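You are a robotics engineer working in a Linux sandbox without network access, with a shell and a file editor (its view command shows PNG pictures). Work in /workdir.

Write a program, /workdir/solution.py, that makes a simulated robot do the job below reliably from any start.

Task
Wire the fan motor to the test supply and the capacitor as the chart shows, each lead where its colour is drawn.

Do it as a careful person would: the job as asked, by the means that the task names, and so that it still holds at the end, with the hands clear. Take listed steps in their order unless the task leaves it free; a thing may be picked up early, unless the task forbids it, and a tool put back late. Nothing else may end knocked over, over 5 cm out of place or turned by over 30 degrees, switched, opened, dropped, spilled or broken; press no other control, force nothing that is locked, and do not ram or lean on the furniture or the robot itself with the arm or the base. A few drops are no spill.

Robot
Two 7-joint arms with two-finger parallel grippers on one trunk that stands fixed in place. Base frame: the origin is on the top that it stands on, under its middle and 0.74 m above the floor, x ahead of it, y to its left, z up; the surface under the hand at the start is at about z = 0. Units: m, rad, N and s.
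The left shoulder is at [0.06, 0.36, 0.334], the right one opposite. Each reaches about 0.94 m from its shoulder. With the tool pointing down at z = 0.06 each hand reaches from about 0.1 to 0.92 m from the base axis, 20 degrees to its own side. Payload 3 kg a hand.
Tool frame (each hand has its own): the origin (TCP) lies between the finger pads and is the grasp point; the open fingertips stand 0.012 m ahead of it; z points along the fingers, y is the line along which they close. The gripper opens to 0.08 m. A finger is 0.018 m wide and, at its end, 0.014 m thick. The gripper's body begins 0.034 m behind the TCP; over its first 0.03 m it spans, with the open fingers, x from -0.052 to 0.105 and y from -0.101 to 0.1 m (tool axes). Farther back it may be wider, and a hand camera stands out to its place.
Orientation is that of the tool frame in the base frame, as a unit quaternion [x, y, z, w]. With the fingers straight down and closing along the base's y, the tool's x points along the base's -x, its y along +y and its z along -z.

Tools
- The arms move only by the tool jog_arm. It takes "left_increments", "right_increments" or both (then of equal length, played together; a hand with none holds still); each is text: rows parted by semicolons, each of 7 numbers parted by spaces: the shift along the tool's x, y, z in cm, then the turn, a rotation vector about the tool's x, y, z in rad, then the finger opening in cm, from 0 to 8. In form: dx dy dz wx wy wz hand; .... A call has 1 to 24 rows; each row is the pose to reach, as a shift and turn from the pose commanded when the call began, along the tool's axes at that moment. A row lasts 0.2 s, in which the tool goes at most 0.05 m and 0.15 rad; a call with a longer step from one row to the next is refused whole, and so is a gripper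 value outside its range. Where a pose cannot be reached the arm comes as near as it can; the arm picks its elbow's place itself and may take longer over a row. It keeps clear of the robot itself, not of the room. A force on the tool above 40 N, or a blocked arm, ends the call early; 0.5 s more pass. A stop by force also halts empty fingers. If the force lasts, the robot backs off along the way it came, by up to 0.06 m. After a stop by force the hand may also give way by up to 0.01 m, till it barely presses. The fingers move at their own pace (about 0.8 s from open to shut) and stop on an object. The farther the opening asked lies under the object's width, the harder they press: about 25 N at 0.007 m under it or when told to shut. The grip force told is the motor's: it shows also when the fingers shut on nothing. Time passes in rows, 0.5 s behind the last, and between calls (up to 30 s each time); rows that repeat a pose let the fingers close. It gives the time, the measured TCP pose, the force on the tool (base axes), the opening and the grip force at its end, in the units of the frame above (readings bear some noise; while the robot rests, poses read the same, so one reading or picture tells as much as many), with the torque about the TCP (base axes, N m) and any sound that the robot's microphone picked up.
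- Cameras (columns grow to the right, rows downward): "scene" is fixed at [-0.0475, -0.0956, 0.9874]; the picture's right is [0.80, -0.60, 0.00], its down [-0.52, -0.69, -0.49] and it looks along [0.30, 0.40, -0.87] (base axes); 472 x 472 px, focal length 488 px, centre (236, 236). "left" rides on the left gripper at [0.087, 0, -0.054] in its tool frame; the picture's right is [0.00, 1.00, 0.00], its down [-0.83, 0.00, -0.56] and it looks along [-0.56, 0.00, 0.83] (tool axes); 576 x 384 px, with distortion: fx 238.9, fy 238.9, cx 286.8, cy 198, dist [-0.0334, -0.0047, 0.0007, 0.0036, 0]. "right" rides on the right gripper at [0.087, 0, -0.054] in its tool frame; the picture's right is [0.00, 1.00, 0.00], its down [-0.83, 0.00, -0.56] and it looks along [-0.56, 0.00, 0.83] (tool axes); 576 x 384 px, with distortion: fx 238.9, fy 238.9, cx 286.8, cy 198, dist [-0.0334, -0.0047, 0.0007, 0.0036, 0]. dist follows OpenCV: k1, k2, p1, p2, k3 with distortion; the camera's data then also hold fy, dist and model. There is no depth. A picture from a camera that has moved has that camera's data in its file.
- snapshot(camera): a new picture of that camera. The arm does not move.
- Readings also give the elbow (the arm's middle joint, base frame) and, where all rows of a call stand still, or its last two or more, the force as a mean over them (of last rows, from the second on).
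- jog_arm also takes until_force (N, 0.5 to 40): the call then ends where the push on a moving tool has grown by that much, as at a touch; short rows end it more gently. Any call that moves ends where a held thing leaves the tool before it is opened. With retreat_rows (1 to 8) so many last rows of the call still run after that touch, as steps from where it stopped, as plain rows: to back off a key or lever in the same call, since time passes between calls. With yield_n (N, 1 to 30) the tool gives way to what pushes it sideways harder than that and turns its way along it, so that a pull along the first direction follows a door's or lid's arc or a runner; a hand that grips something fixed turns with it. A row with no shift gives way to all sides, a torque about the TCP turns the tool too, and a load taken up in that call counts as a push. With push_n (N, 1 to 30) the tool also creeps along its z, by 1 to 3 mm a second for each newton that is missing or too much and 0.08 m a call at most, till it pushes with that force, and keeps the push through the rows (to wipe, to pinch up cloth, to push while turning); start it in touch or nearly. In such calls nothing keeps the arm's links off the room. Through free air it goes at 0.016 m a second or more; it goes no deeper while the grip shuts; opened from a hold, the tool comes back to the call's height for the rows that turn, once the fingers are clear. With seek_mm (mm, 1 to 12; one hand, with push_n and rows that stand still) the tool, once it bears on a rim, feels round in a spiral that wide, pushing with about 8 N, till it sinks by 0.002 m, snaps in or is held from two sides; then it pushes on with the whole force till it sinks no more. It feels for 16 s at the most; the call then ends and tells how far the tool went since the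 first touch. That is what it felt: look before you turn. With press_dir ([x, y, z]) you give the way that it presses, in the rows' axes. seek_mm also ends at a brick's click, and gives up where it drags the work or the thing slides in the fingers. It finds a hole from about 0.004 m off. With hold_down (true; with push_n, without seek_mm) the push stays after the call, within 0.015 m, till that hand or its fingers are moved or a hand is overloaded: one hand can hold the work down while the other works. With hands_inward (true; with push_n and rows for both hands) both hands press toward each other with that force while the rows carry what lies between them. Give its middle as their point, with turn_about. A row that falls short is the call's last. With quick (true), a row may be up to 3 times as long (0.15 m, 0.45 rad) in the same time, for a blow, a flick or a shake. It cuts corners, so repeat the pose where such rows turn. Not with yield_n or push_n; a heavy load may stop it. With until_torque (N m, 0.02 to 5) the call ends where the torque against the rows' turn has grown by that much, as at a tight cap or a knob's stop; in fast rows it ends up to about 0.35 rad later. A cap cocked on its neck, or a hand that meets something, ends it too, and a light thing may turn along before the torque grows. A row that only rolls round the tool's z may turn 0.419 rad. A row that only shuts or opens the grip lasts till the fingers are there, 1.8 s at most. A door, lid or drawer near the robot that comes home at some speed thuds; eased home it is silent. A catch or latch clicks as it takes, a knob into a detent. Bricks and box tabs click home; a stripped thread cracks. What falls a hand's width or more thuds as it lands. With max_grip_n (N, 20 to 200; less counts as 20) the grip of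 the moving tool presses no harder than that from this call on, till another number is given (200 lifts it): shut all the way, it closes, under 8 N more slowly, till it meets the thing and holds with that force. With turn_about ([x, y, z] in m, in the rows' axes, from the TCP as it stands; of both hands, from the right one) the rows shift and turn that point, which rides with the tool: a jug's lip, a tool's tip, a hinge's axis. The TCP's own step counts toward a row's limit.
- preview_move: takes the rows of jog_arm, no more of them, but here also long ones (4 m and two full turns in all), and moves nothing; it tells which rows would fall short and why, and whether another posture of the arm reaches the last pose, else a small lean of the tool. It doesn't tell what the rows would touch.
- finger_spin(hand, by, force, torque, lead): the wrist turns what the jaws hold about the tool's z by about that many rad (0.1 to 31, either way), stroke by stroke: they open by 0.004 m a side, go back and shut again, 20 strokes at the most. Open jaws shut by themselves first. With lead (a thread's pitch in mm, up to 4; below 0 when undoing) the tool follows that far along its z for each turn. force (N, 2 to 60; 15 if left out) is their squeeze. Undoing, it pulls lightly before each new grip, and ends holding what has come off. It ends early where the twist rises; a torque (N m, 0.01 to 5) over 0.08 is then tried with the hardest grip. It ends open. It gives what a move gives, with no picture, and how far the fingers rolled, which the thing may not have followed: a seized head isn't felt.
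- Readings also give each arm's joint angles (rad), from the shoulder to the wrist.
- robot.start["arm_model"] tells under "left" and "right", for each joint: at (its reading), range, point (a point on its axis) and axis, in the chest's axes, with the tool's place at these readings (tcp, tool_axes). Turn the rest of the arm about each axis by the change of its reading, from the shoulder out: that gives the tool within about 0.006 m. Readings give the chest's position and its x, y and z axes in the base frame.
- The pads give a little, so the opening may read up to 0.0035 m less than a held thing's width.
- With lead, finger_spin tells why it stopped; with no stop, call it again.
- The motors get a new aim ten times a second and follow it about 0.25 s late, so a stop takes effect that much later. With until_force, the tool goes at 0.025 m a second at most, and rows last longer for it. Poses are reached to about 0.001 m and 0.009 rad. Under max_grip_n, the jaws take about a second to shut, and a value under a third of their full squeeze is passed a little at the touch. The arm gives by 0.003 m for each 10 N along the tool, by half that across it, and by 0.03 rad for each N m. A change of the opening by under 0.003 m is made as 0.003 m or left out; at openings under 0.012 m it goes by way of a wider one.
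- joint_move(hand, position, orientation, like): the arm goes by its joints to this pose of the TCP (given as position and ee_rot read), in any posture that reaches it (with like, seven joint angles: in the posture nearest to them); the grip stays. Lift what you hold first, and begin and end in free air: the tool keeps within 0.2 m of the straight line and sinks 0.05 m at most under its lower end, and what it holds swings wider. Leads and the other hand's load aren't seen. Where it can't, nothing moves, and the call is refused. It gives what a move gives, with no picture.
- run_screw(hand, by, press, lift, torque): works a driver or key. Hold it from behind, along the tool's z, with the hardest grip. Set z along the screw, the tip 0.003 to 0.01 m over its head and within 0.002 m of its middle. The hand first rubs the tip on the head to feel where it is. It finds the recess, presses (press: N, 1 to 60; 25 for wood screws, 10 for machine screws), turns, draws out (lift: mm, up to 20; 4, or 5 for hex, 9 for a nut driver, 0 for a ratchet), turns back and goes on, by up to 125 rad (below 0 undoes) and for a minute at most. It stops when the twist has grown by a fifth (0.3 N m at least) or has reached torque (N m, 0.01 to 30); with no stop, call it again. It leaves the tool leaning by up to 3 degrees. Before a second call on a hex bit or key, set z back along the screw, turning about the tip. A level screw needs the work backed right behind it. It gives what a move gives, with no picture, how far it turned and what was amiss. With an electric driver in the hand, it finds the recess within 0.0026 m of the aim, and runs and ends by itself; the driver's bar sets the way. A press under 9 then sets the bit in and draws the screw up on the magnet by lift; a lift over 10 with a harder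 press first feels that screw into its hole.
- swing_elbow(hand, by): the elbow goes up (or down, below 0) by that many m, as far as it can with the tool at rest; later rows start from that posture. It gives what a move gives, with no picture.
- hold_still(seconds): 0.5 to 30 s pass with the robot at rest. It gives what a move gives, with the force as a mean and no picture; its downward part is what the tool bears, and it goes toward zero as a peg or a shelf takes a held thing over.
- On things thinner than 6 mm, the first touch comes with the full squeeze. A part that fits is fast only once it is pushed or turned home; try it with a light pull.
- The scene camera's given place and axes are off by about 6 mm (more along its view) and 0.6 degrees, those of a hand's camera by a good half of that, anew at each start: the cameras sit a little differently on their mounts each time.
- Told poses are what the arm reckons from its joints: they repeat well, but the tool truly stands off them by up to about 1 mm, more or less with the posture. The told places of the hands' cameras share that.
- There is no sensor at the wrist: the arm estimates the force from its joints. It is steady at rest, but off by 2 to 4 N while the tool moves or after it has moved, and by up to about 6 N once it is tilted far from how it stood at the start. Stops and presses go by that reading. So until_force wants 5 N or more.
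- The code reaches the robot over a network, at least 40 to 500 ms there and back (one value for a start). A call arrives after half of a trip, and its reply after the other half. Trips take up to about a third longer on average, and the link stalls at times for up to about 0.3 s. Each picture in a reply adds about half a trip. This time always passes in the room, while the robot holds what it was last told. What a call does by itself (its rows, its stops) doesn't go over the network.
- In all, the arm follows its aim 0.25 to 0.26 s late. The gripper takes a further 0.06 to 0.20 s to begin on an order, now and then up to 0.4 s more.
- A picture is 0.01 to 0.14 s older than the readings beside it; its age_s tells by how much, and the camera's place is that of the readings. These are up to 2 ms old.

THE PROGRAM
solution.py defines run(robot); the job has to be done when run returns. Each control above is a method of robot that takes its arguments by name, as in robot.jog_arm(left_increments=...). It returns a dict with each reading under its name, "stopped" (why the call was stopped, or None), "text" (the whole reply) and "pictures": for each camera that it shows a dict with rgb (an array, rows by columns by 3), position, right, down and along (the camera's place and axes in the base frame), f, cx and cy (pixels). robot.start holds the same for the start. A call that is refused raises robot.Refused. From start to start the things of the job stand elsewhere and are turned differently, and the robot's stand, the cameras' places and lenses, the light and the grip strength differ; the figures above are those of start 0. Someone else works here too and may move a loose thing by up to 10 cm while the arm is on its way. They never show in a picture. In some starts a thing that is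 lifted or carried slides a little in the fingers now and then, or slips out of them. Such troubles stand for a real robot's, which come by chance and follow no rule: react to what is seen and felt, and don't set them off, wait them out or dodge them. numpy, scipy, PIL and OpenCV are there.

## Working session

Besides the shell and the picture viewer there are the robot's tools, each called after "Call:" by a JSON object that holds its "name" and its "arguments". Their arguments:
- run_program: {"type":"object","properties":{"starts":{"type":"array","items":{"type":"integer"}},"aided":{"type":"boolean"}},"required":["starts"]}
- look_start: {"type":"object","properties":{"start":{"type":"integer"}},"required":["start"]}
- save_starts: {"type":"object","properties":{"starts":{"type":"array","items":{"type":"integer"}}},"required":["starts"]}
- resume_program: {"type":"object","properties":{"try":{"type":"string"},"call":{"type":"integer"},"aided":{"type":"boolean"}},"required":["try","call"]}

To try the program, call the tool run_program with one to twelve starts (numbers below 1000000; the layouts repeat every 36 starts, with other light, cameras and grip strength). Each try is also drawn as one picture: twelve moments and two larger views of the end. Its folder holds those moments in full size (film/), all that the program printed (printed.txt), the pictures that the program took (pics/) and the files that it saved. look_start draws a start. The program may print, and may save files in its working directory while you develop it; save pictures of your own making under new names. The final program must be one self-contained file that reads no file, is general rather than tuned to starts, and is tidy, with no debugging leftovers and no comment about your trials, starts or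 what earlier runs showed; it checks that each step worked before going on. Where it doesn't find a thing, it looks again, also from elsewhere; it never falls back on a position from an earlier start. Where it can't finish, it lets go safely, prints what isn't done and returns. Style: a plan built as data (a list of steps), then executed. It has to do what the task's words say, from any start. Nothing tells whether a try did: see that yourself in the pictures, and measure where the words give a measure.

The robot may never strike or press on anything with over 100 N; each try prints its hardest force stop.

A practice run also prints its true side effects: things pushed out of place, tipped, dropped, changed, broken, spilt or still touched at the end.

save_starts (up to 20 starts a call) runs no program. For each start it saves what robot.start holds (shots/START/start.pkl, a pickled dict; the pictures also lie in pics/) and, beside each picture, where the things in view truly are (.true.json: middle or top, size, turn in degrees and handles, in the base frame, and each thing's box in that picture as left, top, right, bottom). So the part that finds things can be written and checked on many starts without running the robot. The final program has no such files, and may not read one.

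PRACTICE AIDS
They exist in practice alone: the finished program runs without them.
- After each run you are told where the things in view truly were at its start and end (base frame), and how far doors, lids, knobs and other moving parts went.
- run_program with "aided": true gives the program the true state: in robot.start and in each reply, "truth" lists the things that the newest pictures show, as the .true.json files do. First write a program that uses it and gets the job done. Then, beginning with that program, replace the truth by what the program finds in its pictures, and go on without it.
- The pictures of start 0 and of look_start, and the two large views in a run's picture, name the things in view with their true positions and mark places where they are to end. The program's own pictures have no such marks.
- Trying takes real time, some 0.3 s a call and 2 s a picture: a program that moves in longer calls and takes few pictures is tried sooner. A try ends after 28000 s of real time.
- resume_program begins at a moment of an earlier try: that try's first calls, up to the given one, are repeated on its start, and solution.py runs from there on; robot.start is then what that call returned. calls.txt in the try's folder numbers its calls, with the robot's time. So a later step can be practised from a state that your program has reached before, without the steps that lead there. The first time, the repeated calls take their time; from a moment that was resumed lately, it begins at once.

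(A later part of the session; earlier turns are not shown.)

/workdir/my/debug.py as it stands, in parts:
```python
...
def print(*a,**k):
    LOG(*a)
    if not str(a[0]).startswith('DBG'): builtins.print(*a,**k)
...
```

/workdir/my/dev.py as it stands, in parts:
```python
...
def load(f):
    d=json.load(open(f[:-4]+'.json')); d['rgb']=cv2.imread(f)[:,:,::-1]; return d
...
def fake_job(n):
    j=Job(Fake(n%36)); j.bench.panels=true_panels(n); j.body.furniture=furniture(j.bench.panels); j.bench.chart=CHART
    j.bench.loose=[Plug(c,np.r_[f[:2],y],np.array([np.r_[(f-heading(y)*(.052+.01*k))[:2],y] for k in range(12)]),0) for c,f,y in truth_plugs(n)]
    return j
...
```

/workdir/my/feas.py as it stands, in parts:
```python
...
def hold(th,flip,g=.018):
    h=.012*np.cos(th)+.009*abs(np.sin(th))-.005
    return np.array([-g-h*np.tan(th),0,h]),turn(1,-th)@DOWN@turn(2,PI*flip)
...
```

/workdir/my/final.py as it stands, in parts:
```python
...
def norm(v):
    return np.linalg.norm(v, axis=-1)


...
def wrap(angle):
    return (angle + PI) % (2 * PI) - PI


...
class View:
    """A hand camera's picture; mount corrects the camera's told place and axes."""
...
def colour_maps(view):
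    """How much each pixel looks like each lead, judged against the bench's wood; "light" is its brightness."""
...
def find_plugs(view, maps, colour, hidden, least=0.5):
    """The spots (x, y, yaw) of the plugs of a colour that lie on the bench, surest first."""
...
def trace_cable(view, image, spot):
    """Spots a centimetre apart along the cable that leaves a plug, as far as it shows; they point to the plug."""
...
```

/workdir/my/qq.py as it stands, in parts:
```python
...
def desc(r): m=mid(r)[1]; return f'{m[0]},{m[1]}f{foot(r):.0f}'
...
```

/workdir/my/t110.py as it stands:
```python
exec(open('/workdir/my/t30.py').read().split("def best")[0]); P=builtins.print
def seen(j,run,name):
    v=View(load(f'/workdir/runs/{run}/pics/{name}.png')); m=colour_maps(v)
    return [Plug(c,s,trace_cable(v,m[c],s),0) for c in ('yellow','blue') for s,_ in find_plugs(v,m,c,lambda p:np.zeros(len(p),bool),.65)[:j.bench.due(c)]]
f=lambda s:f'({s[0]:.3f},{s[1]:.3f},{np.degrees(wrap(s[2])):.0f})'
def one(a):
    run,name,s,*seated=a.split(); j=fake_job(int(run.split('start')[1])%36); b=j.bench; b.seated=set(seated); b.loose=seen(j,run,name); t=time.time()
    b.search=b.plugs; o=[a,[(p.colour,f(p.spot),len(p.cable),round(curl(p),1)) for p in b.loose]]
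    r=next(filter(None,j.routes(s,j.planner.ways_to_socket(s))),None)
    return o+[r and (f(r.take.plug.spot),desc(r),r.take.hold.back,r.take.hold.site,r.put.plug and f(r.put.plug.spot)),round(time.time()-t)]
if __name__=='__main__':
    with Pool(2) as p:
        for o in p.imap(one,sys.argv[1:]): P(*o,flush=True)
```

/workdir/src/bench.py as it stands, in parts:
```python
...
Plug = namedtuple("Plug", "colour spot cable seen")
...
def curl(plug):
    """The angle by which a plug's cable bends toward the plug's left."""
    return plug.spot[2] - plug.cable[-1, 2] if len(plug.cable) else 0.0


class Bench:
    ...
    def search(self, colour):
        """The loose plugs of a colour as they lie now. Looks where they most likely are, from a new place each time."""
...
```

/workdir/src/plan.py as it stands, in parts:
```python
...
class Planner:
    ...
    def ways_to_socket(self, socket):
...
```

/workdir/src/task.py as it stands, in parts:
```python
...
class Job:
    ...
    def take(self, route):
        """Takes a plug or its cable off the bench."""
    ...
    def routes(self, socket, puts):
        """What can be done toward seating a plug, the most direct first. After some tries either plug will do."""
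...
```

```bash
cd /workdir && cat src/motion.py; cat my/t30.py | head -60
```

```text
# ---------------------------------------------------------------- moving

POLE = Box((-0.022, -0.022, 0), (0.022, 0.022, 1.0), round_about=2)
POLE_BASE = [Box((-0.057, -0.057, 0), (0.057, 0.057, 0.085), round_about=2),
             Box((-0.13, -0.034, 0.075), (0.086, 0.034, 0.115))]
KEEP_OFF = 0.021  # the gap that the controller keeps between parts of the robot
PARKED = {"left": np.array([0.7, -0.3, -1.5, 1.6, 0, 1.7, 0]), "right": np.array([0.0, -0.45, 0, 1.9, 0, 1.5, 0])}
CABLE_LAYER = 0.075  # empty hands travel above the cables
LOAD = 11.0  # a force beyond this is more than the error of its reading
BARRED, TOUCHING = 100.0, 3.5
PART = 8


def other(hand):
    return HANDS[hand == "left"]


class Body:
    """The robot: its readings, its room to move, and its motions. One arm works while the other is parked."""

    def __init__(self, robot):
        self.robot = robot
        self.state = robot.start
        self.arms = {hand: Arm(hand, robot.start) for hand in HANDS}
        self.opening = {hand: self.width(hand) for hand in HANDS}
        self.resting = {hand: self.arms[hand].balls(self.joints(hand), 0.08)[0] for hand in HANDS}
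        self.furniture, self.clutter = [], []
        self.random = np.random.default_rng(1)
        self.knocks, self.wary, self.snapped = 0, False, False

    def heed(self, reply):
        """Takes in the reply to a move. After a knock the arm feels its way, and after a few it stops for good."""
        self.state = reply
        self.snapped |= "snap" in reply["text"]
        if "passed its limit" in (reply["stopped"] or ""):
            print("DBG KNOCK", reply["stopped"][:90], reply["left_position"], reply["right_position"])
            self.knocks, self.wary = self.knocks + 1, True
            if self.knocks > 4:
                raise Stuck("the arm keeps running into something")

    def joints(self, hand):
        return np.array(self.state[hand + "_joint angles"])

    def pose(self, hand):
        return np.array(self.state[hand + "_position"]), Rotation.from_quat(self.state[hand + "_ee_rot"]).as_matrix()

    def width(self, hand):
        return self.state[hand + "_gripper_width"]

    def force(self, hand):
        return np.array(self.state[hand + "_ft_force"])

    def room(self, points, floor=0.0):
        """How far points are from the bench and what stands on it."""
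        boxes = POLE_BASE + self.furniture + self.clutter
        return np.min([points[..., 2] - floor] + [box.distance(points) for box in boxes], 0)

    def tool_clearance(self, poses, opening):
        """For each pose of a hand: the gap to the robot's feet and pole beyond what must be kept, and to the room."""
        points = np.array([position + ball_places(opening)[TOOL] @ axes.T for position, axes in poses])
        feet = np.vstack([balls[BALL_LINK == 0] for balls in self.resting.values()])
        own = np.minimum((gaps(points, feet) - np.tile(RADII[BALL_LINK == 0], 2)).min(2), POLE.distance(points))
        return (own - RADII[TOOL]).min(1) - KEEP_OFF, (self.room(points, -0.02 * FINGER[TOOL]) - RADII[TOOL]).min(1)

    def clearance(self, hand, q, opening):
        """The same two gaps for postures of an arm, ball by ball."""
        balls = self.arms[hand].balls(q, opening)
        bulky, foot, moving, far = RADII > 0.011, BALL_LINK == 0, BALL_LINK > 1, BALL_LINK > 3
        still = np.vstack([self.resting[other(hand)][bulky], balls[0, foot]])
        sizes = np.r_[(RADII + 0.025 * SHOULDER_END)[bulky], RADII[foot]]
        own, room = np.ones((2,) + balls.shape[:2])
        own[:, moving] = POLE.distance(balls[:, moving]) - RADII[moving]
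        own[:, far] = np.minimum(own[:, far], (gaps(balls[:, far], still) - sizes).min(2) - RADII[far])
        own[:, OUTER] = np.minimum(own[:, OUTER], (gaps(balls[:, INNER], balls[:, OUTER]) - TOUCH).min(1))
        room[:, moving] = self.room(balls[:, moving]) - RADII[moving]
        return own - KEEP_OFF, room

    def strain(self, hand, q):
        """A cost for how near the arm's links come to stops and obstacles."""
        own, room = (gap[:, ~TOOL].min(1) for gap in self.clearance(hand, q, 0.02))
        slack = self.arms[hand].slack(q)
        cost = 4 * np.exp(-own.clip(0) / 0.015) + 2 * np.exp(-room.clip(0) / 0.015) + 3 * np.exp(-slack.clip(0) / 0.1)
        return cost + BARRED * ((own < 0) | (room < 0.005) | (slack < 0.04))

    def postures(self, hand, pose, count=14):
        """Some easy and unlike postures for a pose."""
        q = self.arms[hand].postures(*pose, 64)
        if not len(q):
            return q
        cost, chosen = self.strain(hand, q), []
        for i in np.argsort(cost):
            if cost[i] < BARRED and len(chosen) < count and all(norm(q[i] - q[j]) > 0.45 for j in chosen):
                chosen.append(i)
        return q[chosen]

    def track(self, hand, q, poses):
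        """The paths of postures as the tool passes through the poses, and which of them are lost on the way."""
        paths, lost = [], np.zeros(len(q), bool)
        for pose in poses:
            last = q
            q, there = self.arms[hand].follow(q, *pose)
            lost |= ~there | (np.abs(q - last).max(1) > 0.6)
            paths.append(q)
        return np.stack(paths, 1), lost

    def crowding(self, hand, paths, free, leeway):
        """How hard paths press on their bounds, from 0 to TOUCHING and on; the tool counts at its free poses only."""
        arm, q = self.arms[hand], paths.reshape(-1, 7)
        counted = np.resize(free, len(q))[:, None]
        spaces = [np.where(counted | ~TOOL, gap, 1) for gap in self.clearance(hand, q, 0.013)]
        spaces += [np.where(counted, leeway(*arm.pose(q)), 1), 0.1 * (q - arm.range[:, 0]), 0.1 * (arm.range[:, 1] - q)]
        return np.logaddexp(0, TOUCHING - np.hstack(spaces) / 0.004).reshape(paths.shape[:-1] + (-1,))

    def thread(self, hand, poses):
        """A rough path of postures through poses; it passes over those that are out of reach."""
        layers = {i: self.arms[hand].postures(*pose, 72)
                  for i, pose in enumerate(poses) if i % 2 or i in (0, len(poses) - 1)}
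        paths, totals, passed = None, None, []
        for i, q in layers.items():
            if not len(q):
                continue
            costs = 2 * np.minimum(self.strain(hand, q), 15)
            if passed:
                sums = totals + 40 * gaps(q, paths[:, -1]) ** 2 / (i - passed[-1])
                paths, totals = np.concatenate([paths[sums.argmin(1)], q[:, None]], 1), sums.min(1) + costs
            else:
                paths, totals = q[:, None], costs
            passed.append(i)
        return np.array([np.interp(np.arange(len(poses)), passed, joint) for joint in paths[totals.argmin()].T]).T

    def ease(self, hand, poses, free, leeway):
        """A path of postures that keeps off its bounds, and strictly to the poses that are not free; and its cost."""
        arm, path = self.arms[hand], self.thread(hand, poses)
        places, frames = (np.array(part) for part in zip(*poses))
        weights = np.repeat(np.where(free[:, None], [30, 3], [1500, 300]), 3, 1)
        nodes = np.eye(len(path))
        steps = np.diff(nodes, axis=0)
        smooth = np.kron(40 * steps.T @ steps, np.eye(7))
        legs = np.flatnonzero(free[1:] | free[:-1])
        blend = np.vstack([nodes, nodes[legs] + 0.5 * steps[legs], nodes[legs[-1:]] + 0.8 * steps[legs[-1:]]])
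        spread, between_nodes = np.kron(blend, np.eye(7)), len(blend) - len(path)
        best = (np.inf, path, BARRED)
        for count in range(24):
            path[~free] = arm.follow(path[~free], places[~free], frames[~free])[0]
            paths = blend @ path + 1e-5 * np.eye(8, 7, -1)[:, None]
            position, axes = arm.pose(paths[:, :len(path)].reshape(-1, 7))
            spin = Rotation.from_matrix(axes @ np.tile(frames, (8, 1, 1)).swapaxes(1, 2)).as_rotvec()
            astray = np.c_[position - np.tile(places, (8, 1)), spin].reshape(8, -1, 6) * weights
            misses = np.concatenate([np.pad(astray, ((0, 0), (0, between_nodes), (0, 0))),
                                     self.crowding(hand, paths, np.r_[free, [True] * between_nodes], leeway)], -1)
            total = (misses[0] ** 2).sum() + path.ravel() @ smooth @ path.ravel()
            if total < best[0]:
                gain, worst, stride = best[0] - total, np.abs(misses[0]).max(), np.abs(steps @ path).max()
                cost = worst + total / 50 + 8 * max(worst - 3, 0) + 25 * max(stride - 0.27, 0)
                best = (total, path, cost + BARRED * (worst > TOUCHING or stride > 0.5))
                if gain < 0.01 * total:
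                    break
            slopes = np.moveaxis(misses[1:] - misses[0], 0, 1) / 1e-5
            curve = spread.T @ block_diag(*slopes @ slopes.swapaxes(1, 2)) @ spread + smooth
            curve += (1 + count) * np.eye(path.size)
            step = np.linalg.solve(curve, spread.T @ (slopes @ misses[0, ..., None]).ravel() + smooth @ path.ravel())
            path = path - step.reshape(-1, 7) * min(1, 0.3 / np.abs(step).max())
        return best[1:]

    def find_path(self, hand, begin, goal, tries):
        """Joint-space waypoints for an empty hand between two postures, or None."""
        arm, ends = self.arms[hand], np.array([begin, goal])
        wanted = np.array([[0.016], [0.02], [CABLE_LAYER], [0.012]])

        def margins(q):
            heights = (arm.balls(q, self.width(hand))[..., 2] - RADII)[:, OUTER]
            spaces = *self.clearance(hand, q, self.width(hand)), heights
            return np.array([gap.min(1) for gap in spaces] + [0.1 * arm.slack(q)])

        def free(q):
            away = np.abs(q[:, None] - ends).max(2) * 0.04 - 0.003
            return (margins(q) > np.minimum((at_ends[:, None] + away).min(2), wanted)).all(0)

        def passable(a, b):
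            q = np.linspace(a, b, int(np.abs(b - a).max() / 0.04) + 2)
            points = arm.pose(q)[0]
            line = np.linspace(points[0], points[-1], len(q))
            return norm(points - line).max() < 0.12 and points[:, 2].min() > line[:, 2].min() - 0.04 and free(q).all()

        def grow(tree, target):
            """Extends a tree toward a posture, as far as the way is free."""
            nodes, parents = tree
            i = int(np.argmin(norm(np.array(nodes) - target)))
            step = (target - nodes[i]) * min(1, 0.4 / (norm(target - nodes[i]) + 1e-9))
            q = nodes[i] + np.linspace(0, 1, 8)[1:, None] * step
            count = np.cumprod(free(q)).sum()
            if count > 1:
                nodes.append(q[count - 1])
                parents.append(i)
            return count

        def branch(nodes, parents):
            chain = [len(nodes) - 1]
            while chain[-1]:
                chain.append(parents[chain[-1]])
            return [nodes[i] for i in chain]

        at_ends = margins(ends)
        if passable(begin, goal):
            return [goal]
        trees = [([begin], [0]), ([goal], [0])]
        for tree, end in zip(trees, ends):
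            for q in self.track(hand, end[None], [shifted(arm.pose(end), 0.03 * i * EZ) for i in (1, 2, 3)])[0][0]:
                grow(tree, q)
        for n in range(tries):
            first, second = trees[::1 if n % 2 else -1]
            if n % 4 < 2:
                target = begin + (goal - begin) * self.random.random() + self.random.normal(size=7) * (0.25 + n / tries)
            else:
                target = first[0][int(len(first[0]) * self.random.random() ** 0.5)] + self.random.normal(size=7) * 0.25
            if grow(first, np.clip(target, arm.range[:, 0] + 0.06, arm.range[:, 1] - 0.06)) > 1:
                while grow(second, first[0][-1]) == 7:
                    if norm(second[0][-1] - first[0][-1]) < 1e-6:
                        return self.shorten(branch(*trees[0])[::-1] + branch(*trees[1])[1:], passable)[1:]
        return None

    def shorten(self, path, passable):
        for _ in range(100):
            if len(path) < 3:
                break
            i = self.random.integers(1, len(path) - 1)
            if passable(path[i - 1], path[i + 1]):
                del path[i]
                continue
            moved = path[i] + ((path[i - 1] + path[i + 1]) / 2 - path[i]) * self.random.random(7)
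            if passable(path[i - 1], moved) and passable(moved, path[i + 1]):
                path[i] = moved
        return path

    def give_way(self, hand):
        """Yields to what pulls or pushes the hand, so that no move begins under load; tells whether there was any."""
        for count in range(8):
            if norm(self.force(hand)) < LOAD:
                break
            self.wary = True
            self.jog(hand, [shifted(self.pose(hand), 0.001 * i * unit(self.force(hand))) for i in range(1, 5)])
            print("DBG give", self.force(hand).round(), self.pose(hand)[0].round(3), self.state["stopped"])
        return count > 0

    def swing(self, hand, q):
        """Goes by the joints to a posture; tells whether the robot took the order."""
        position, axes = self.arms[hand].pose(q)
        try:
            self.heed(self.robot.joint_move(hand=hand, position=position.tolist(), like=q.tolist(),
                                            orientation=Rotation.from_matrix(axes).as_quat().tolist()))
        except self.robot.Refused as why:
            print("DBG refused", hand, q.round(2).tolist(), self.joints(hand).round(2).tolist(), np.min(self.clearance(hand, q, 0.013), 2).round(3).ravel().tolist(), why)
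            return False
        if np.abs(self.joints(hand) - q).max() > 0.35: print("DBG swing off", hand, (self.joints(hand) - q).round(2))
        if self.state["stopped"]:
            raise Trouble(f"the {hand} arm was stopped: {self.state['stopped']}")
        return True

    def travel(self, hand, goal):
        """Goes round the obstacles to a posture. A leg that the robot refuses is gone in short steps."""
        self.give_way(hand)
        for _ in range(3):
            begin = self.joints(hand)
            path = self.find_path(hand, begin, goal, 200)
            if path is None:
                legs = [self.find_path(hand, *ends, 4000) for ends in ((begin, PARKED[hand]), (PARKED[hand], goal))]
                if None in legs:
                    break
                path = legs[0] + legs[1]
            for q in path:
                begin = self.joints(hand)
                if self.wary or not self.swing(hand, q):
                    self.sweep(hand, np.linspace(begin, q, int(norm(q - begin) / 0.15) + 2)[1:])
                if np.abs(self.joints(hand) - q).max() > 0.4:
                    break
            else:
                self.wary = False
                return
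        print("DBG noway", hand, self.joints(hand).round(3).tolist(), goal.round(3).tolist(), self.width(hand))
        raise Trouble(f"the {hand} arm found no way")

    def sweep(self, hand, path):
        """Takes the tool gently along a path of postures; the arm is set right before it drifts far from them.
        Where that fails, it goes back and takes that part by its joints."""
        self.give_way(hand)
        step = 0.003 if self.wary else 0.02
        while len(path):
            begin, part = self.joints(hand), path[:PART]
            poses = [self.arms[hand].pose(q) for q in (begin, *part)]
            drift = np.abs(self.track(hand, begin[None], poses[1:])[0][0] - part).max(1)
            stride = np.abs(np.diff([begin, *part], axis=0))[:, :6].max(1)
            count = max(1, np.cumprod((drift < 0.22) & (stride < 0.25)).sum())
            there = self.glide(hand, *poses[1:count + 1], step=step)
            reached, path = path[count - 1], path[count:]
            print("DBG sweep", there, count, drift[count - 1].round(2), (self.joints(hand) - reached).round(2), self.pose(hand)[0].round(3), self.state["stopped"])
            stopped = self.state["stopped"] and "robot's body" not in self.state["stopped"]
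            if self.give_way(hand) or stopped:
                self.wary = True
                raise Trouble(f"the {hand} hand was held up on its way")
            astray = np.abs(self.joints(hand) - reached).max()
            if (not there or astray > 0.13) and not self.swing(hand, reached) and astray > 0.4:
                passed = np.argmin([norm(position - self.pose(hand)[0]) for position, _ in poses[:count]])
                self.glide(hand, *poses[passed::-1], step=step)
                if self.wary or not all(self.swing(hand, q) for q in (begin, *part[:count])):
                    raise Trouble(f"the {hand} arm did not keep to its way")

    def park(self, hand):
        if norm(self.pose(hand)[0] - self.arms[hand].pose(PARKED[hand])[0]) > 0.02:
            self.travel(hand, PARKED[hand])
        self.resting[hand] = self.arms[hand].balls(self.joints(hand), 0.08)[0]

    @contextmanager
    def alone(self, hand):
        """For planning: takes the other arm as parked."""
        idle = other(hand)
        kept, self.resting[idle] = self.resting[idle], self.arms[idle].balls(PARKED[idle], 0.08)[0]
        yield
        self.resting[idle] = kept

    def go(self, hand, goal):
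        """Takes an empty hand to a posture, with the other one out of the way."""
        self.park(other(hand))
        self.travel(hand, goal)

    def effort(self, hand, q):
        return norm((q - self.joints(hand)) * [1, 1, 1, 1, 0.7, 0.7, 0.5])

    def rows(self, hand, poses):
        here, axes = self.pose(hand)
        rows = [np.r_[(p - here) @ axes * 100, Rotation.from_matrix(axes.T @ r).as_rotvec(), self.opening[hand] * 100]
                for p, r in poses]
        return {hand + "_increments": "; ".join(" ".join(f"{value:.4f}" for value in row) for row in rows)}

    def jog(self, hand, poses, **options):
        """Plays poses, given in the base frame, as the rows of one call."""
        try:
            self.heed(self.robot.jog_arm(**self.rows(hand, poses), **options))
        except self.robot.Refused as why:
            raise Trouble(f"a move of the {hand} hand was refused: {why}") from why
        return self.state

    def glide(self, hand, *poses, step=0.02, until_force=15):
        """Moves the tool in straight lines through poses, until it is held up; tells whether it got there."""
        rows = []
        for first, second in zip((self.pose(hand),) + poses, poses):
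            count = int(max(norm(second[0] - first[0]), angle_between(second[1], first[1]) / 6) / step) + 1
            rows += [between(first, second, (i + 1) / count) for i in range(count)]
        for i in range(0, len(rows), 24):
            part = rows[i:i + 24]
            stopped = self.jog(hand, part, until_force=until_force)["stopped"]
            if stopped or norm(self.pose(hand)[0] - part[-1][0]) > 0.02:
                break
        position, axes = self.pose(hand)
        return norm(position - poses[-1][0]) < 0.0025 and angle_between(axes, poses[-1][1]) < 0.04

    def grip(self, hand, opening):
        self.opening[hand] = opening
        self.jog(hand, [self.pose(hand)])
exec(open('/workdir/my/dev.py').read())
from multiprocessing import Pool
import builtins
def print(*a): pass
def desc(r): 
    h=r.take.hold; roll=np.degrees(Rotation.from_matrix(held_frame(r.put.poses[-1],h)[1]).as_rotvec()[0])
    return f"{r.take.hand[0]}{h.flip}/{np.degrees(h.pitch):.0f}"+(f"/{roll:.0f}" if not r.put.plug else '')+('c' if h.site else 's' if r.take.opening==WIDE else '')+f":{r.cost:.0f}"
def best(j,H,s):
    pl=j.planner; puts=pl.ways_to_socket(s)
    if not puts: return 'NOPUT'
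    r=pl.route_to_socket(H,puts)
    if r: return desc(r)
    r=pl.route_to_stage(H,puts); return 'STAGE '+desc(r) if r else 'NONE'
def one(n):
    j=fake_job(n); b=j.bench; pl=j.planner; out=[]; t=time.time(); hd=lambda s:sorted(b.plugs(CHART[s]),key=b.leads_the_way,reverse=True)
    for pair in (('LINK','START'),('COMMON','MAIN')):
        P=hd(pair[1])
        if P and min(p.spot[0] for p in P)<b.panels[1,0]-.02:
            r=next(filter(None,(pl.route_aside(x,PANEL_OF[b.partner(pair[1])]) for x in P)),None); out.append('aside '+(desc(r) if r else 'NONE'))
            if r: H=r.put.plug; b.loose=[p for p in b.loose if p.colour!=H.colour]+[H,H._replace(spot=H.spot-.25*heading(H.spot[2]))]; b.moved[H.colour]=H.spot,True
        for s in pair:
            P=hd(s)
            if len(P)==2: out.append(f"{s[:3]} {best(j,P[0],s)}")
            b.loose=[p for p in b.loose if p.colour!=CHART[s]]; b.seated|={s,b.partner(s)}
    return f'{n} '+' | '.join(out)+f' {time.time()-t:.0f}s'
if __name__=='__main__':
    with Pool(2) as p:
        for o in p.imap(one,[int(a) for a in sys.argv[1:]] or range(36)): builtins.print(o,flush=True)
```

```bash
cd /workdir && ls runs/*/log.txt | tail -30; grep -h "before" runs/06*/log.txt | head -5 | cut -c1-250; sed -n 1,60p my/build.py
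```

```text
runs/063_start99/log.txt
runs/064_start243/log.txt
runs/064_start245/log.txt
runs/064_start262/log.txt
runs/064_start279/log.txt
runs/064_start281/log.txt
runs/064_start298/log.txt
runs/064_start315/log.txt
runs/064_start317/log.txt
runs/064_start334/log.txt
runs/065_start226/log.txt
runs/065_start243/log.txt
runs/065_start245/log.txt
runs/065_start262/log.txt
runs/065_start279/log.txt
runs/065_start281/log.txt
runs/065_start298/log.txt
runs/065_start315/log.txt
runs/065_start317/log.txt
runs/065_start334/log.txt
runs/065_start351/log.txt
runs/065_start353/log.txt
runs/066_start226/log.txt
runs/066_start243/log.txt
runs/066_start262/log.txt
runs/066_start281/log.txt
runs/066_start317/log.txt
runs/066_start353/log.txt
runs/069_start369/log.txt
runs/070_start369/log.txt
   before inhand [-0.5 -0.2  0.5] tilt 90 w 0.0121 F [ 0 -2  3] t 355.2
   before inhand [-4.  -0.3 -0.3] tilt 90 w 0.0121 F [-2  0  0] t 570.0
   before inhand [-2.  -1.  -0.1] tilt 90 w 0.0121 F [-1  0  2] t 774.5
   before inhand [ 1.5 -0.4  2.4] tilt 89 w 0.0167 F [-2 -2  1] t 865.1
   before inhand [-0.1  0.1 -0.5] tilt 90 w 0.0121 F [0 1 2] t 964.9
import re,ast,sys
HEAD='''"""Wires the fan motor to the test supply and the capacitor as the chart shows.

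The hand cameras find the sockets, read the chart and find the loose plugs. A plan of steps then seats the plugs one by
one. Each is taken, carried on a route that lays its lead clear of the robot, and pushed in until it snaps.
"""
'''
raw=''.join(open(f'/workdir/src/{f}.py').read() for f in ('core','motion','vision','leads','panels','bench','plan','task'))
s=''.join(l for l in raw.splitlines(True) if 'DBG' not in l and 'DEBUG(' not in l)
s=HEAD+s; ast.parse(s); open('/workdir/my/final.py','w').write(s); print(len(s.splitlines()),'lines; longest',max(map(len,s.splitlines())))
if sys.argv[1:]==['dev']: open('/workdir/solution.py','w').write(HEAD+raw+open('/workdir/my/debug.py').read())
if sys.argv[1:]==['final']: open('/workdir/solution.py','w').write(s)
```

```bash
cd /workdir && python - <<'E'
import re,glob,numpy as np
for key in ('before','grip'):
    F=[]
    for f in glob.glob('runs/0[56]*/log.txt')+glob.glob('runs/07*/log.txt'):
        for l in open(f):
            if l.strip().startswith(key):
                m=re.search(r'F \[([^\]]*)\]',l)
                if m: F.append((np.linalg.norm([float(x) for x in m.group(1).split()]),f,l.strip()))
    a=np.array([x[0] for x in F]); 
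    if len(a): print(key,len(a),np.percentile(a,[50,90,99,100]).round(1)); print(*sorted(F)[-6:],sep='\n')
E
cat > my/t111.py <<'E'
exec(open('/workdir/my/t110.py').read().split("def seen")[0])
f=lambda s:f'({s[0]:.3f},{s[1]:.3f},{np.degrees(wrap(s[2])):.0f})'
ORDER=['LINK','FEED','START','OUT','COMMON','NEUTRAL','MAIN','LIVE']
import os
def one(a):
    run,name,s=a.split(); j=fake_job(int(run.split('start')[1])%36); b=j.bench; b.seated=set(ORDER[:ORDER.index(s)])
    v=View(load(f'/workdir/runs/{run}/pics/{name}.png')); m=colour_maps(v); c=CHART[s]
    b.loose=[Plug(c,x,trace_cable(v,m[c],x),0) for x,_ in find_plugs(v,m,c,lambda p:np.zeros(len(p),bool),.65)[:1]]; t=time.time()
    b.search=b.plugs; o=[a,[(p.colour,f(p.spot),len(p.cable),round(curl(p),1)) for p in b.loose]]
    if not b.loose: return o
    r=next(filter(None,j.routes(s,j.planner.ways_to_socket(s))),None)
    return o+[r and (f(r.take.plug.spot),desc(r),r.take.hold.back,r.take.hold.site,r.put.plug and f(r.put.plug.spot)),round(time.time()-t)]
if __name__=='__main__':
    with Pool(2) as p:
        for o in p.imap(one,sys.argv[1:]): P(*o,flush=True)
E
export OMP_NUM_THREADS=1; timeout 300 python my/t111.py "072_start396 349_left NEUTRAL" "072_start396 417_left LIVE"; for r in 071_start372 072_start397 072_start398 068_start370; do echo $r; ls runs/$r/pics | grep png | tr '\n' ' '; echo; done
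```

```text
before 259 [2.2 3.7 5.8 7.8]
(np.float64(5.196152422706632), 'runs/060_start46/log.txt', 'before inhand [1.  1.1 0.2] tilt 90 w 0.0122 F [-1  5 -1] t 1047.1')
(np.float64(5.385164807134504), 'runs/065_start353/log.txt', 'before inhand [0.2 0.6 0.8] tilt 89 w 0.0122 F [2 0 5] t 1140.4')
(np.float64(5.477225575051661), 'runs/065_start353/log.txt', 'before inhand [ 0.5  0.8 -1.5] tilt 98 w 0.012 F [ 2 -1  5] t 345.7')
(np.float64(6.164414002968976), 'runs/066_start353/log.txt', 'before inhand [-0.5 -0.2 -0.9] tilt 96 w 0.012 F [2 3 5] t 336.4')
(np.float64(7.54983443527075), 'runs/065_start353/log.txt', 'before inhand [ 0.3  0.1 -0.7] tilt 90 w 0.012 F [2 2 7] t 983.6')
(np.float64(7.810249675906654), 'runs/065_start353/log.txt', 'before inhand [-1.1  0.4 -1.8] tilt 89 w 0.012 F [3 4 6] t 1080.6')
072_start396 349_left NEUTRAL [('black', '(0.162,0.819,73)', 28, np.float64(-1.0))] ('(0.162,0.819,73)', 'l1/35/0:2', 0.016, None, None) 4
072_start396 417_left LIVE [('red', '(0.171,0.768,66)', 7, np.float64(0.3))] ('(0.171,0.768,66)', 'l1/35/-10:2', 0.016, None, None) 5
071_start372
000_left.png 000_right.png 000_scene.png 006_right.png 010_left.png 037_left.png 047_left.png 055_left.png 061_left.png 065_left.png 071_left.png 122_left.png 131_right.png 157_left.png 163_left.png 216_left.png 225_right.png 246_left.png 248_left.png 250_left.png 252_left.png 257_left.png 291_left.png 294_left.png 298_left.png 315_left.png 319_left.png 355_left.png 361_left.png 380_left.png 391_left.png 
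072_start397
000_left.png 000_right.png 000_scene.png 005_right.png 007_left.png 012_left.png 023_left.png 030_left.png 036_left.png 040_left.png 044_left.png 056_right.png 067_right.png 076_left.png 083_left.png 133_left.png 142_right.png 167_left.png 174_left.png 212_left.png 216_left.png 225_right.png 258_left.png 267_right.png 289_left.png 294_left.png 308_left.png 310_left.png 313_left.png 323_left.png 327_left.png 358_left.png 361_left.png 364_left.png 383_left.png 387_left.png 425_left.png 430_left.png 452_left.png 465_left.png 
072_start398
000_left.png 000_right.png 000_scene.png 004_right.png 007_left.png 012_left.png 022_left.png 029_left.png 036_left.png 040_left.png 044_left.png 065_left.png 068_left.png 078_right.png 111_left.png 114_left.png 123_right.png 145_left.png 153_right.png 190_left.png 200_right.png 220_left.png 223_left.png 226_left.png 263_left.png 267_left.png 296_left.png 300_left.png 340_left.png 344_left.png 362_left.png 365_left.png 376_left.png 
068_start370
000_left.png 000_right.png 000_scene.png 006_right.png 009_left.png 014_left.png 026_left.png 033_left.png 042_left.png 050_left.png 061_left.png 068_left.png 070_left.png 080_right.png 099_right.png 109_left.png 116_left.png 162_left.png 169_right.png 179_right.png 184_right.png 216_left.png 222_left.png 294_left.png 305_right.png 314_right.png 319_right.png 342_left.png 346_left.png 369_left.png 373_left.png 393_left.png 397_left.png 436_left.png 440_left.png 459_left.png 464_left.png 
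```

```bash
cd /workdir && export OMP_NUM_THREADS=1; timeout 400 python my/t111.py "068_start370 162_left FEED" "068_start370 179_right FEED" "068_start370 294_left OUT" "068_start370 314_right OUT" "068_start370 369_left NEUTRAL" "068_start370 436_left LIVE" "072_start398 263_left NEUTRAL" "072_start398 340_left LIVE" "072_start397 358_left NEUTRAL" "072_start397 425_left LIVE"; python my/build.py final && cp solution.py bak/solution_073_final.py && python -m pyflakes solution.py
```

```text
068_start370 162_left FEED [('yellow', '(0.112,0.195,-104)', 12, np.float64(0.8))] ('(0.112,0.195,-104)', 'r1/-15:4', 0.012, None, '(0.145,0.173,-105)') 7
068_start370 179_right FEED [('yellow', '(0.144,0.172,-105)', 27, np.float64(-0.2))] ('(0.144,0.172,-105)', 'r1/10/48:16', 0.004999999999999999, None, None) 4
068_start370 294_left OUT [('blue', '(0.087,0.167,-108)', 28, np.float64(-0.3))] ('(0.087,0.167,-108)', 'r0/-20:8', 0.012, None, '(0.123,0.134,-105)') 9
068_start370 314_right OUT [('blue', '(0.127,0.139,-97)', 11, np.float64(0.2))] ('(0.127,0.139,-97)', 'r1/0/40:8', 0.024, None, None) 4
068_start370 369_left NEUTRAL [('black', '(0.112,0.867,70)', 20, np.float64(-1.0))] ('(0.112,0.867,70)', 'l1/35/-10:2', 0.016, None, None) 3
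068_start370 436_left LIVE [('red', '(0.122,0.824,68)', 4, np.float64(0.1))] ('(0.122,0.824,68)', 'l1/35/-10:2', 0.016, None, None) 4
072_start398 263_left NEUTRAL [('black', '(0.163,0.764,72)', 28, np.float64(-1.1))] ('(0.163,0.764,72)', 'l1/20/0:3', 0.016, None, None) 4
072_start398 340_left LIVE [('red', '(0.179,0.725,68)', 28, np.float64(-1.2))] ('(0.179,0.725,68)', 'l0/31/0:4', 0.024, None, None) 6
072_start397 358_left NEUTRAL [('black', '(0.139,0.742,-35)', 7, np.float64(0.0))] ('(0.139,0.742,-35)', 'l0/31/-10:3', 0.024, None, None) 4
072_start397 425_left LIVE [('red', '(0.133,0.845,92)', 28, np.float64(-0.1))] ('(0.133,0.845,92)', 'l1/35/-15:2', 0.016, None, None) 5
1966 lines; longest 120
python3.13: No module named pyflakes
```

Call:
{"name": "run_program", "arguments": {"starts": [432,433,434,435,436,437,438,439,440,441,442,443]}}

```text
start 432: the program ran to its end; ended at 1104 s after 373 calls; force stops 0; side effects: none; picture: runs/073_start432/film.png
truly, at the start (base frame, m): red patch lead middle [0.27, 0.87, 0.003]; red plug middle [0.258, 0.757, 0.007], turned -173.0 degrees; yellow patch lead middle [0.097, -0.016, 0.003]; blue patch lead middle [0.25, 0.132, 0.003]; blue plug middle [0.219, 0.245, 0.007], turned 37.0 degrees
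truly, at the end (base frame, m): black patch lead middle [0.141, 0.584, 0.019]; black plug middle [0.248, 0.55, 0.042], turned -90.0 degrees; black plug middle [0.248, 0.625, 0.042], turned -90.0 degrees; red patch lead middle [0.145, 0.584, 0.023]; red plug middle [0.248, 0.51, 0.042], turned -90.0 degrees; red plug middle [0.248, 0.665, 0.042], turned -90.0 degrees; yellow patch lead middle [0.221, 0.356, 0.023]; yellow plug middle [0.248, 0.245, 0.042], turned -90.0 degrees; yellow plug middle [0.248, 0.47, 0.042], turned -90.0 degrees; blue patch lead middle [0.161, 0.312, 0.02]; blue plug middle [0.248, 0.205, 0.042], turned 90.0 degrees; blue plug middle [0.248, 0.43, 0.042], turned -90.0 degrees
All four leads are plugged in as the chart shows.

start 433: the program ran to its end; ended at 1260 s after 405 calls; force stops 0; side effects: none; picture: runs/073_start433/film.png
truly, at the start (base frame, m): black patch lead middle [0.101, 0.829, 0.003]; black plug middle [0.025, 0.738, 0.007], turned 157.0 degrees; black plug middle [0.117, 0.707, 0.007], turned 173.0 degrees; red patch lead middle [0.125, 0.795, 0.004]; red plug middle [0.184, 0.69, 0.007], turned -141.0 degrees; red plug middle [0.217, 0.736, 0.007], turned -139.0 degrees; yellow patch lead middle [0.171, 0.14, 0.003]; yellow plug middle [0.131, 0.246, 0.007], turned 34.0 degrees; blue patch lead middle [0.378, -0.011, 0.003]; blue plug middle [0.298, 0.071, 0.007], turned 31.0 degrees
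truly, at the end (base frame, m): black patch lead middle [0.142, 0.583, 0.022]; black plug middle [0.248, 0.625, 0.042], turned 90.0 degrees; black plug middle [0.248, 0.55, 0.042], turned 90.0 degrees; red patch lead middle [0.193, 0.609, 0.042]; red plug middle [0.248, 0.51, 0.042], turned 90.0 degrees; red plug middle [0.248, 0.665, 0.042], turned 90.0 degrees; yellow patch lead middle [0.223, 0.356, 0.03]; yellow plug middle [0.248, 0.245, 0.042], turned -90.0 degrees; yellow plug middle [0.248, 0.47, 0.042], turned -90.0 degrees; blue patch lead middle [0.217, 0.317, 0.02]; blue plug middle [0.248, 0.205, 0.042], turned -90.0 degrees; blue plug middle [0.248, 0.43, 0.042], turned -90.0 degrees
the fingers did not get down to the black lead
All four leads are plugged in as the chart shows.

start 434: the program ran to its end; ended at 968 s after 322 calls; force stops 0; side effects: none; picture: runs/073_start434/film.png
truly, at the start (base frame, m): red patch lead middle [0.333, 0.803, 0.003]; red plug middle [0.345, 0.69, 0.007], turned -160.0 degrees; red plug middle [0.394, 0.707, 0.007], turned -160.0 degrees; yellow patch lead middle [0.115, -0.057, 0.003]; yellow plug middle [0.095, 0.055, 0.007], turned -3.0 degrees; yellow plug middle [0.147, 0.053, 0.007], turned -3.0 degrees; blue patch lead middle [0.201, -0.024, 0.003]; blue plug middle [0.192, 0.09, 0.007], turned -9.0 degrees; blue plug middle [0.244, 0.082, 0.007], turned -9.0 degrees
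truly, at the end (base frame, m): black patch lead middle [0.141, 0.531, 0.019]; black plug middle [0.247, 0.5, 0.042], turned -90.0 degrees; black plug middle [0.248, 0.575, 0.042], turned -90.0 degrees; red patch lead middle [0.145, 0.535, 0.023]; red plug middle [0.248, 0.46, 0.042], turned -90.0 degrees; red plug middle [0.248, 0.615, 0.042], turned -90.0 degrees; yellow patch lead middle [0.205, 0.306, 0.017]; yellow plug middle [0.248, 0.195, 0.042], turned -90.0 degrees; yellow plug middle [0.248, 0.42, 0.042], turned -90.0 degrees; blue patch lead middle [0.2, 0.267, 0.016]; blue plug middle [0.248, 0.155, 0.042], turned -90.0 degrees; blue plug middle [0.248, 0.38, 0.042], turned -90.0 degrees
All four leads are plugged in as the chart shows.

start 435: the program ran to its end; ended at 1096 s after 340 calls; force stops 0; side effects: none; picture: runs/073_start435/film.png
truly, at the start (base frame, m): red patch lead middle [0.466, 0.865, 0.003]; red plug middle [0.382, 0.788, 0.007], turned 146.0 degrees; red plug middle [0.425, 0.759, 0.007], turned 146.0 degrees; yellow patch lead middle [0.128, 0.006, 0.003]; yellow plug middle [0.175, 0.11, 0.007], turned -38.0 degrees; yellow plug middle [0.216, 0.078, 0.007], turned -38.0 degrees; blue patch lead middle [0.336, 0.007, 0.003]; blue plug middle [0.287, 0.11, 0.007], turned 12.0 degrees; blue plug middle [0.338, 0.121, 0.007], turned 12.0 degrees
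truly, at the end (base frame, m): black patch lead middle [0.141, 0.584, 0.019]; black plug middle [0.248, 0.55, 0.042], turned -90.0 degrees; black plug middle [0.248, 0.625, 0.042], turned -90.0 degrees; red patch lead middle [0.145, 0.585, 0.023]; red plug middle [0.248, 0.51, 0.042], turned -90.0 degrees; red plug middle [0.248, 0.665, 0.042], turned -90.0 degrees; yellow patch lead middle [0.221, 0.357, 0.024]; yellow plug middle [0.248, 0.245, 0.042], turned -90.0 degrees; yellow plug middle [0.248, 0.47, 0.042], turned -90.0 degrees; blue patch lead middle [0.217, 0.317, 0.02]; blue plug middle [0.248, 0.205, 0.042], turned -90.0 degrees; blue plug middle [0.248, 0.43, 0.042], turned -90.0 degrees
All four leads are plugged in as the chart shows.

start 436: the program ran to its end; ended at 311 s after 109 calls; force stops 0; side effects: none; picture: runs/073_start436/film.png
truly, at the start (base frame, m): red patch lead middle [0.313, 0.795, 0.003]; red plug middle [0.298, 0.682, 0.007], turned -174.0 degrees; red plug middle [0.35, 0.688, 0.007], turned -174.0 degrees; yellow patch lead middle [0.118, 0.056, 0.003]; yellow plug middle [0.106, 0.169, 0.007], turned -7.0 degrees; yellow plug middle [0.158, 0.162, 0.007], turned -7.0 degrees; blue patch lead middle [0.267, -0.04, 0.003]; blue plug middle [0.307, 0.066, 0.007], turned -34.0 degrees; blue plug middle [0.35, 0.037, 0.007], turned -34.0 degrees
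truly, at the end (base frame, m): black patch lead middle [0.09, 0.533, 0.02]; black plug middle [0.197, 0.5, 0.042], turned -90.0 degrees; black plug middle [0.197, 0.575, 0.042], turned -90.0 degrees; red patch lead middle [0.313, 0.795, 0.003]; red plug middle [0.298, 0.682, 0.007], turned -174.0 degrees; red plug middle [0.35, 0.688, 0.007], turned -174.0 degrees; yellow patch lead middle [0.118, 0.056, 0.003]; yellow plug middle [0.106, 0.169, 0.007], turned -7.0 degrees; yellow plug middle [0.158, 0.162, 0.007], turned -7.0 degrees; blue patch lead middle [0.267, -0.04, 0.003]; blue plug middle [0.307, 0.066, 0.007], turned -34.0 degrees; blue plug middle [0.35, 0.037, 0.007], turned -34.0 degrees
no hand can get at LINK
no hand can get at START
no hand can get at MAIN
no hand can get at LINK
no hand can get at START
no hand can get at MAIN
Not wired: LIVE, MAIN, LINK, START, FEED, OUT

start 437: the program ran to its end; ended at 1207 s after 377 calls; force stops 0; side effects: rt yellow lead is still touched; rt blue lead is still touched; picture: runs/073_start437/film.png
truly, at the start (base frame, m): black patch lead middle [0.11, 0.849, 0.003]; black plug middle [0.102, 0.735, 0.007], turned -171.0 degrees; black plug middle [0.153, 0.744, 0.007], turned -171.0 degrees; red patch lead middle [0.399, 0.865, 0.003]; red plug middle [0.39, 0.752, 0.007], turned -171.0 degrees; red plug middle [0.441, 0.759, 0.007], turned -171.0 degrees; yellow patch lead middle [0.159, 0.1, 0.003]; blue patch lead middle [0.264, -0.007, 0.003]; blue plug middle [0.3, 0.101, 0.007], turned -32.0 degrees; blue plug middle [0.344, 0.073, 0.007], turned -32.0 degrees
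truly, at the end (base frame, m): black patch lead middle [0.141, 0.584, 0.019]; black plug middle [0.248, 0.55, 0.042], turned -90.0 degrees; black plug middle [0.248, 0.625, 0.042], turned -90.0 degrees; red patch lead middle [0.145, 0.585, 0.022]; red plug middle [0.248, 0.51, 0.042], turned -90.0 degrees; red plug middle [0.248, 0.665, 0.042], turned -90.0 degrees; yellow patch lead middle [0.165, 0.359, 0.021]; yellow plug middle [0.248, 0.245, 0.042], turned 90.0 degrees; yellow plug middle [0.248, 0.47, 0.042], turned -90.0 degrees; blue patch lead middle [0.171, 0.315, 0.059]; blue plug middle [0.248, 0.205, 0.042], turned 89.0 degrees; blue plug middle [0.248, 0.43, 0.042], turned -90.0 degrees
All four leads are plugged in as the chart shows.

start 438: the program ran to its end; ended at 922 s after 317 calls; force stops 0; side effects: none; picture: runs/073_start438/film.png
truly, at the start (base frame, m): black patch lead middle [0.178, 0.784, 0.003]; black plug middle [0.117, 0.688, 0.007], turned 161.0 degrees; black plug middle [0.166, 0.671, 0.007], turned 161.0 degrees; red patch lead middle [0.427, 0.875, 0.003]; red plug middle [0.36, 0.783, 0.007], turned 157.0 degrees; red plug middle [0.408, 0.763, 0.007], turned 157.0 degrees; yellow patch lead middle [0.252, 0.045, 0.003]; yellow plug middle [0.223, 0.155, 0.007], turned 28.0 degrees; blue patch lead middle [0.345, -0.033, 0.003]; blue plug middle [0.366, 0.079, 0.007], turned -24.0 degrees; blue plug middle [0.413, 0.058, 0.007], turned -24.0 degrees
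truly, at the end (base frame, m): black patch lead middle [0.141, 0.585, 0.019]; black plug middle [0.248, 0.55, 0.042], turned -90.0 degrees; black plug middle [0.248, 0.625, 0.042], turned -90.0 degrees; red patch lead middle [0.145, 0.585, 0.022]; red plug middle [0.248, 0.51, 0.042], turned -90.0 degrees; red plug middle [0.248, 0.665, 0.042], turned -90.0 degrees; yellow patch lead middle [0.222, 0.356, 0.024]; yellow plug middle [0.248, 0.245, 0.042], turned -90.0 degrees; yellow plug middle [0.248, 0.47, 0.042], turned -90.0 degrees; blue patch lead middle [0.218, 0.317, 0.02]; blue plug middle [0.248, 0.205, 0.042], turned -90.0 degrees; blue plug middle [0.248, 0.43, 0.042], turned -90.0 degrees
All four leads are plugged in as the chart shows.

start 439: the program ran to its end; ended at 937 s after 319 calls; force stops 0; side effects: none; picture: runs/073_start439/film.png
truly, at the start (base frame, m): black patch lead middle [0.17, 0.741, 0.003]; black plug middle [0.09, 0.66, 0.007], turned 148.0 degrees; black plug middle [0.134, 0.633, 0.007], turned 148.0 degrees; red patch lead middle [0.347, 0.89, 0.003]; red plug middle [0.306, 0.784, 0.007], turned 172.0 degrees; red plug middle [0.357, 0.776, 0.007], turned 172.0 degrees; blue patch lead middle [0.288, 0.008, 0.003]; blue plug middle [0.3, 0.121, 0.007], turned -19.0 degrees; blue plug middle [0.349, 0.104, 0.007], turned -19.0 degrees
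truly, at the end (base frame, m): black patch lead middle [0.141, 0.584, 0.019]; black plug middle [0.248, 0.55, 0.042], turned -90.0 degrees; black plug middle [0.247, 0.625, 0.042], turned -90.0 degrees; red patch lead middle [0.145, 0.585, 0.022]; red plug middle [0.248, 0.51, 0.042], turned -90.0 degrees; red plug middle [0.248, 0.665, 0.042], turned -90.0 degrees; yellow patch lead middle [0.222, 0.357, 0.024]; yellow plug middle [0.248, 0.245, 0.042], turned -90.0 degrees; yellow plug middle [0.248, 0.47, 0.042], turned -90.0 degrees; blue patch lead middle [0.217, 0.317, 0.02]; blue plug middle [0.248, 0.205, 0.042], turned -90.0 degrees; blue plug middle [0.248, 0.43, 0.042], turned -90.0 degrees
All four leads are plugged in as the chart shows.

start 440: the program ran to its end; ended at 1012 s after 322 calls; force stops 0; side effects: none; picture: runs/073_start440/film.png
truly, at the start (base frame, m): black patch lead middle [0.199, 0.724, 0.003]; black plug middle [0.127, 0.636, 0.007], turned 154.0 degrees; black plug middle [0.173, 0.613, 0.007], turned 154.0 degrees; red patch lead middle [0.332, 0.898, 0.003]; red plug middle [0.311, 0.786, 0.007], turned -178.0 degrees; red plug middle [0.363, 0.788, 0.007], turned -178.0 degrees; yellow patch lead middle [0.241, -0.013, 0.003]; yellow plug middle [0.205, 0.095, 0.007], turned 32.0 degrees; blue patch lead middle [0.368, -0.001, 0.003]; blue plug middle [0.329, 0.106, 0.007], turned 7.0 degrees; blue plug middle [0.381, 0.112, 0.007], turned 7.0 degrees
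truly, at the end (base frame, m): black patch lead middle [0.142, 0.584, 0.019]; black plug middle [0.248, 0.55, 0.042], turned -90.0 degrees; black plug middle [0.248, 0.625, 0.042], turned -90.0 degrees; red patch lead middle [0.144, 0.585, 0.022]; red plug middle [0.247, 0.51, 0.042], turned -90.0 degrees; red plug middle [0.248, 0.665, 0.042], turned -89.0 degrees; yellow patch lead middle [0.222, 0.357, 0.024]; yellow plug middle [0.248, 0.245, 0.042], turned -90.0 degrees; yellow plug middle [0.248, 0.47, 0.042], turned -90.0 degrees; blue patch lead middle [0.217, 0.316, 0.02]; blue plug middle [0.248, 0.205, 0.042], turned -90.0 degrees; blue plug middle [0.248, 0.43, 0.042], turned -90.0 degrees
All four leads are plugged in as the chart shows.

start 441: the program ran to its end; ended at 1233 s after 387 calls; force stops 0; side effects: none; picture: runs/073_start441/film.png
truly, at the start (base frame, m): black patch lead middle [0.247, 0.79, 0.003]; black plug middle [0.187, 0.693, 0.007], turned 162.0 degrees; black plug middle [0.236, 0.677, 0.007], turned 162.0 degrees; red patch lead middle [0.36, 0.88, 0.003]; red plug middle [0.331, 0.77, 0.007], turned 179.0 degrees; red plug middle [0.383, 0.769, 0.007], turned 179.0 degrees; yellow patch lead middle [0.193, -0.01, 0.003]; yellow plug middle [0.166, 0.101, 0.007], turned 0.0 degrees; yellow plug middle [0.218, 0.101, 0.007], turned 1.0 degrees; blue patch lead middle [0.165, 0.116, 0.003]; blue plug middle [0.162, 0.23, 0.007], turned -12.0 degrees; blue plug middle [0.212, 0.219, 0.007], turned -12.0 degrees
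truly, at the end (base frame, m): black patch lead middle [0.141, 0.584, 0.019]; black plug middle [0.248, 0.55, 0.042], turned -90.0 degrees; black plug middle [0.248, 0.625, 0.042], turned -90.0 degrees; red patch lead middle [0.144, 0.584, 0.022]; red plug middle [0.248, 0.51, 0.042], turned -90.0 degrees; red plug middle [0.247, 0.665, 0.042], turned -90.0 degrees; yellow patch lead middle [0.222, 0.357, 0.023]; yellow plug middle [0.248, 0.245, 0.042], turned -90.0 degrees; yellow plug middle [0.248, 0.47, 0.042], turned -90.0 degrees; blue patch lead middle [0.217, 0.317, 0.019]; blue plug middle [0.248, 0.205, 0.042], turned -90.0 degrees; blue plug middle [0.248, 0.43, 0.042], turned -90.0 degrees
All four leads are plugged in as the chart shows.

start 442: the program ran to its end; ended at 1053 s after 390 calls; force stops 0; side effects: none; picture: runs/073_start442/film.png
truly, at the start (base frame, m): black patch lead middle [0.162, 0.883, 0.003]; black plug middle [0.139, 0.771, 0.007], turned -178.0 degrees; black plug middle [0.191, 0.773, 0.007], turned -178.0 degrees; red patch lead middle [0.354, 0.88, 0.003]; red plug middle [0.349, 0.766, 0.007], turned -169.0 degrees; red plug middle [0.4, 0.776, 0.007], turned -169.0 degrees; yellow patch lead middle [0.093, 0.113, 0.003]; yellow plug middle [0.099, 0.227, 0.007], turned -16.0 degrees; yellow plug middle [0.149, 0.212, 0.007], turned -16.0 degrees; blue patch lead middle [0.235, 0.015, 0.003]; blue plug middle [0.199, 0.123, 0.007], turned 5.0 degrees; blue plug middle [0.251, 0.128, 0.007], turned 5.0 degrees
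truly, at the end (base frame, m): black patch lead middle [0.092, 0.632, 0.019]; black plug middle [0.198, 0.6, 0.042], turned -90.0 degrees; black plug middle [0.198, 0.675, 0.042], turned -90.0 degrees; red patch lead middle [0.095, 0.635, 0.022]; red plug middle [0.198, 0.56, 0.042], turned -90.0 degrees; red plug middle [0.198, 0.715, 0.042], turned -90.0 degrees; yellow patch lead middle [0.183, 0.396, 0.016]; yellow plug middle [0.198, 0.295, 0.042], turned -90.0 degrees; yellow plug middle [0.198, 0.52, 0.042], turned -90.0 degrees; blue patch lead middle [0.181, 0.36, 0.022]; blue plug middle [0.198, 0.255, 0.042], turned -90.0 degrees; blue plug middle [0.198, 0.48, 0.042], turned -90.0 degrees
All four leads are plugged in as the chart shows.

start 443: the program ran to its end; ended at 906 s after 298 calls; force stops 0; side effects: none; picture: runs/073_start443/film.png
truly, at the start (base frame, m): black patch lead middle [0.243, 0.85, 0.003]; black plug middle [0.204, 0.743, 0.007], turned 147.0 degrees; red patch lead middle [0.392, 0.786, 0.003]; red plug middle [0.393, 0.672, 0.007], turned -166.0 degrees; red plug middle [0.443, 0.684, 0.007], turned -166.0 degrees; yellow patch lead middle [0.107, 0.019, 0.003]; yellow plug middle [0.053, 0.119, 0.007], turned 15.0 degrees; yellow plug middle [0.103, 0.133, 0.007], turned 16.0 degrees; blue patch lead middle [0.295, -0.067, 0.003]; blue plug middle [0.292, 0.047, 0.007], turned -12.0 degrees; blue plug middle [0.343, 0.037, 0.007], turned -12.0 degrees
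truly, at the end (base frame, m): black patch lead middle [0.142, 0.532, 0.019]; black plug middle [0.248, 0.5, 0.042], turned -90.0 degrees; black plug middle [0.248, 0.575, 0.042], turned -90.0 degrees; red patch lead middle [0.145, 0.536, 0.023]; red plug middle [0.248, 0.46, 0.042], turned -90.0 degrees; red plug middle [0.248, 0.615, 0.042], turned -91.0 degrees; yellow patch lead middle [0.205, 0.306, 0.016]; yellow plug middle [0.248, 0.195, 0.042], turned -90.0 degrees; yellow plug middle [0.248, 0.42, 0.042], turned -90.0 degrees; blue patch lead middle [0.199, 0.267, 0.016]; blue plug middle [0.248, 0.155, 0.042], turned -90.0 degrees; blue plug middle [0.248, 0.38, 0.042], turned -90.0 degrees
All four leads are plugged in as the chart shows.
```

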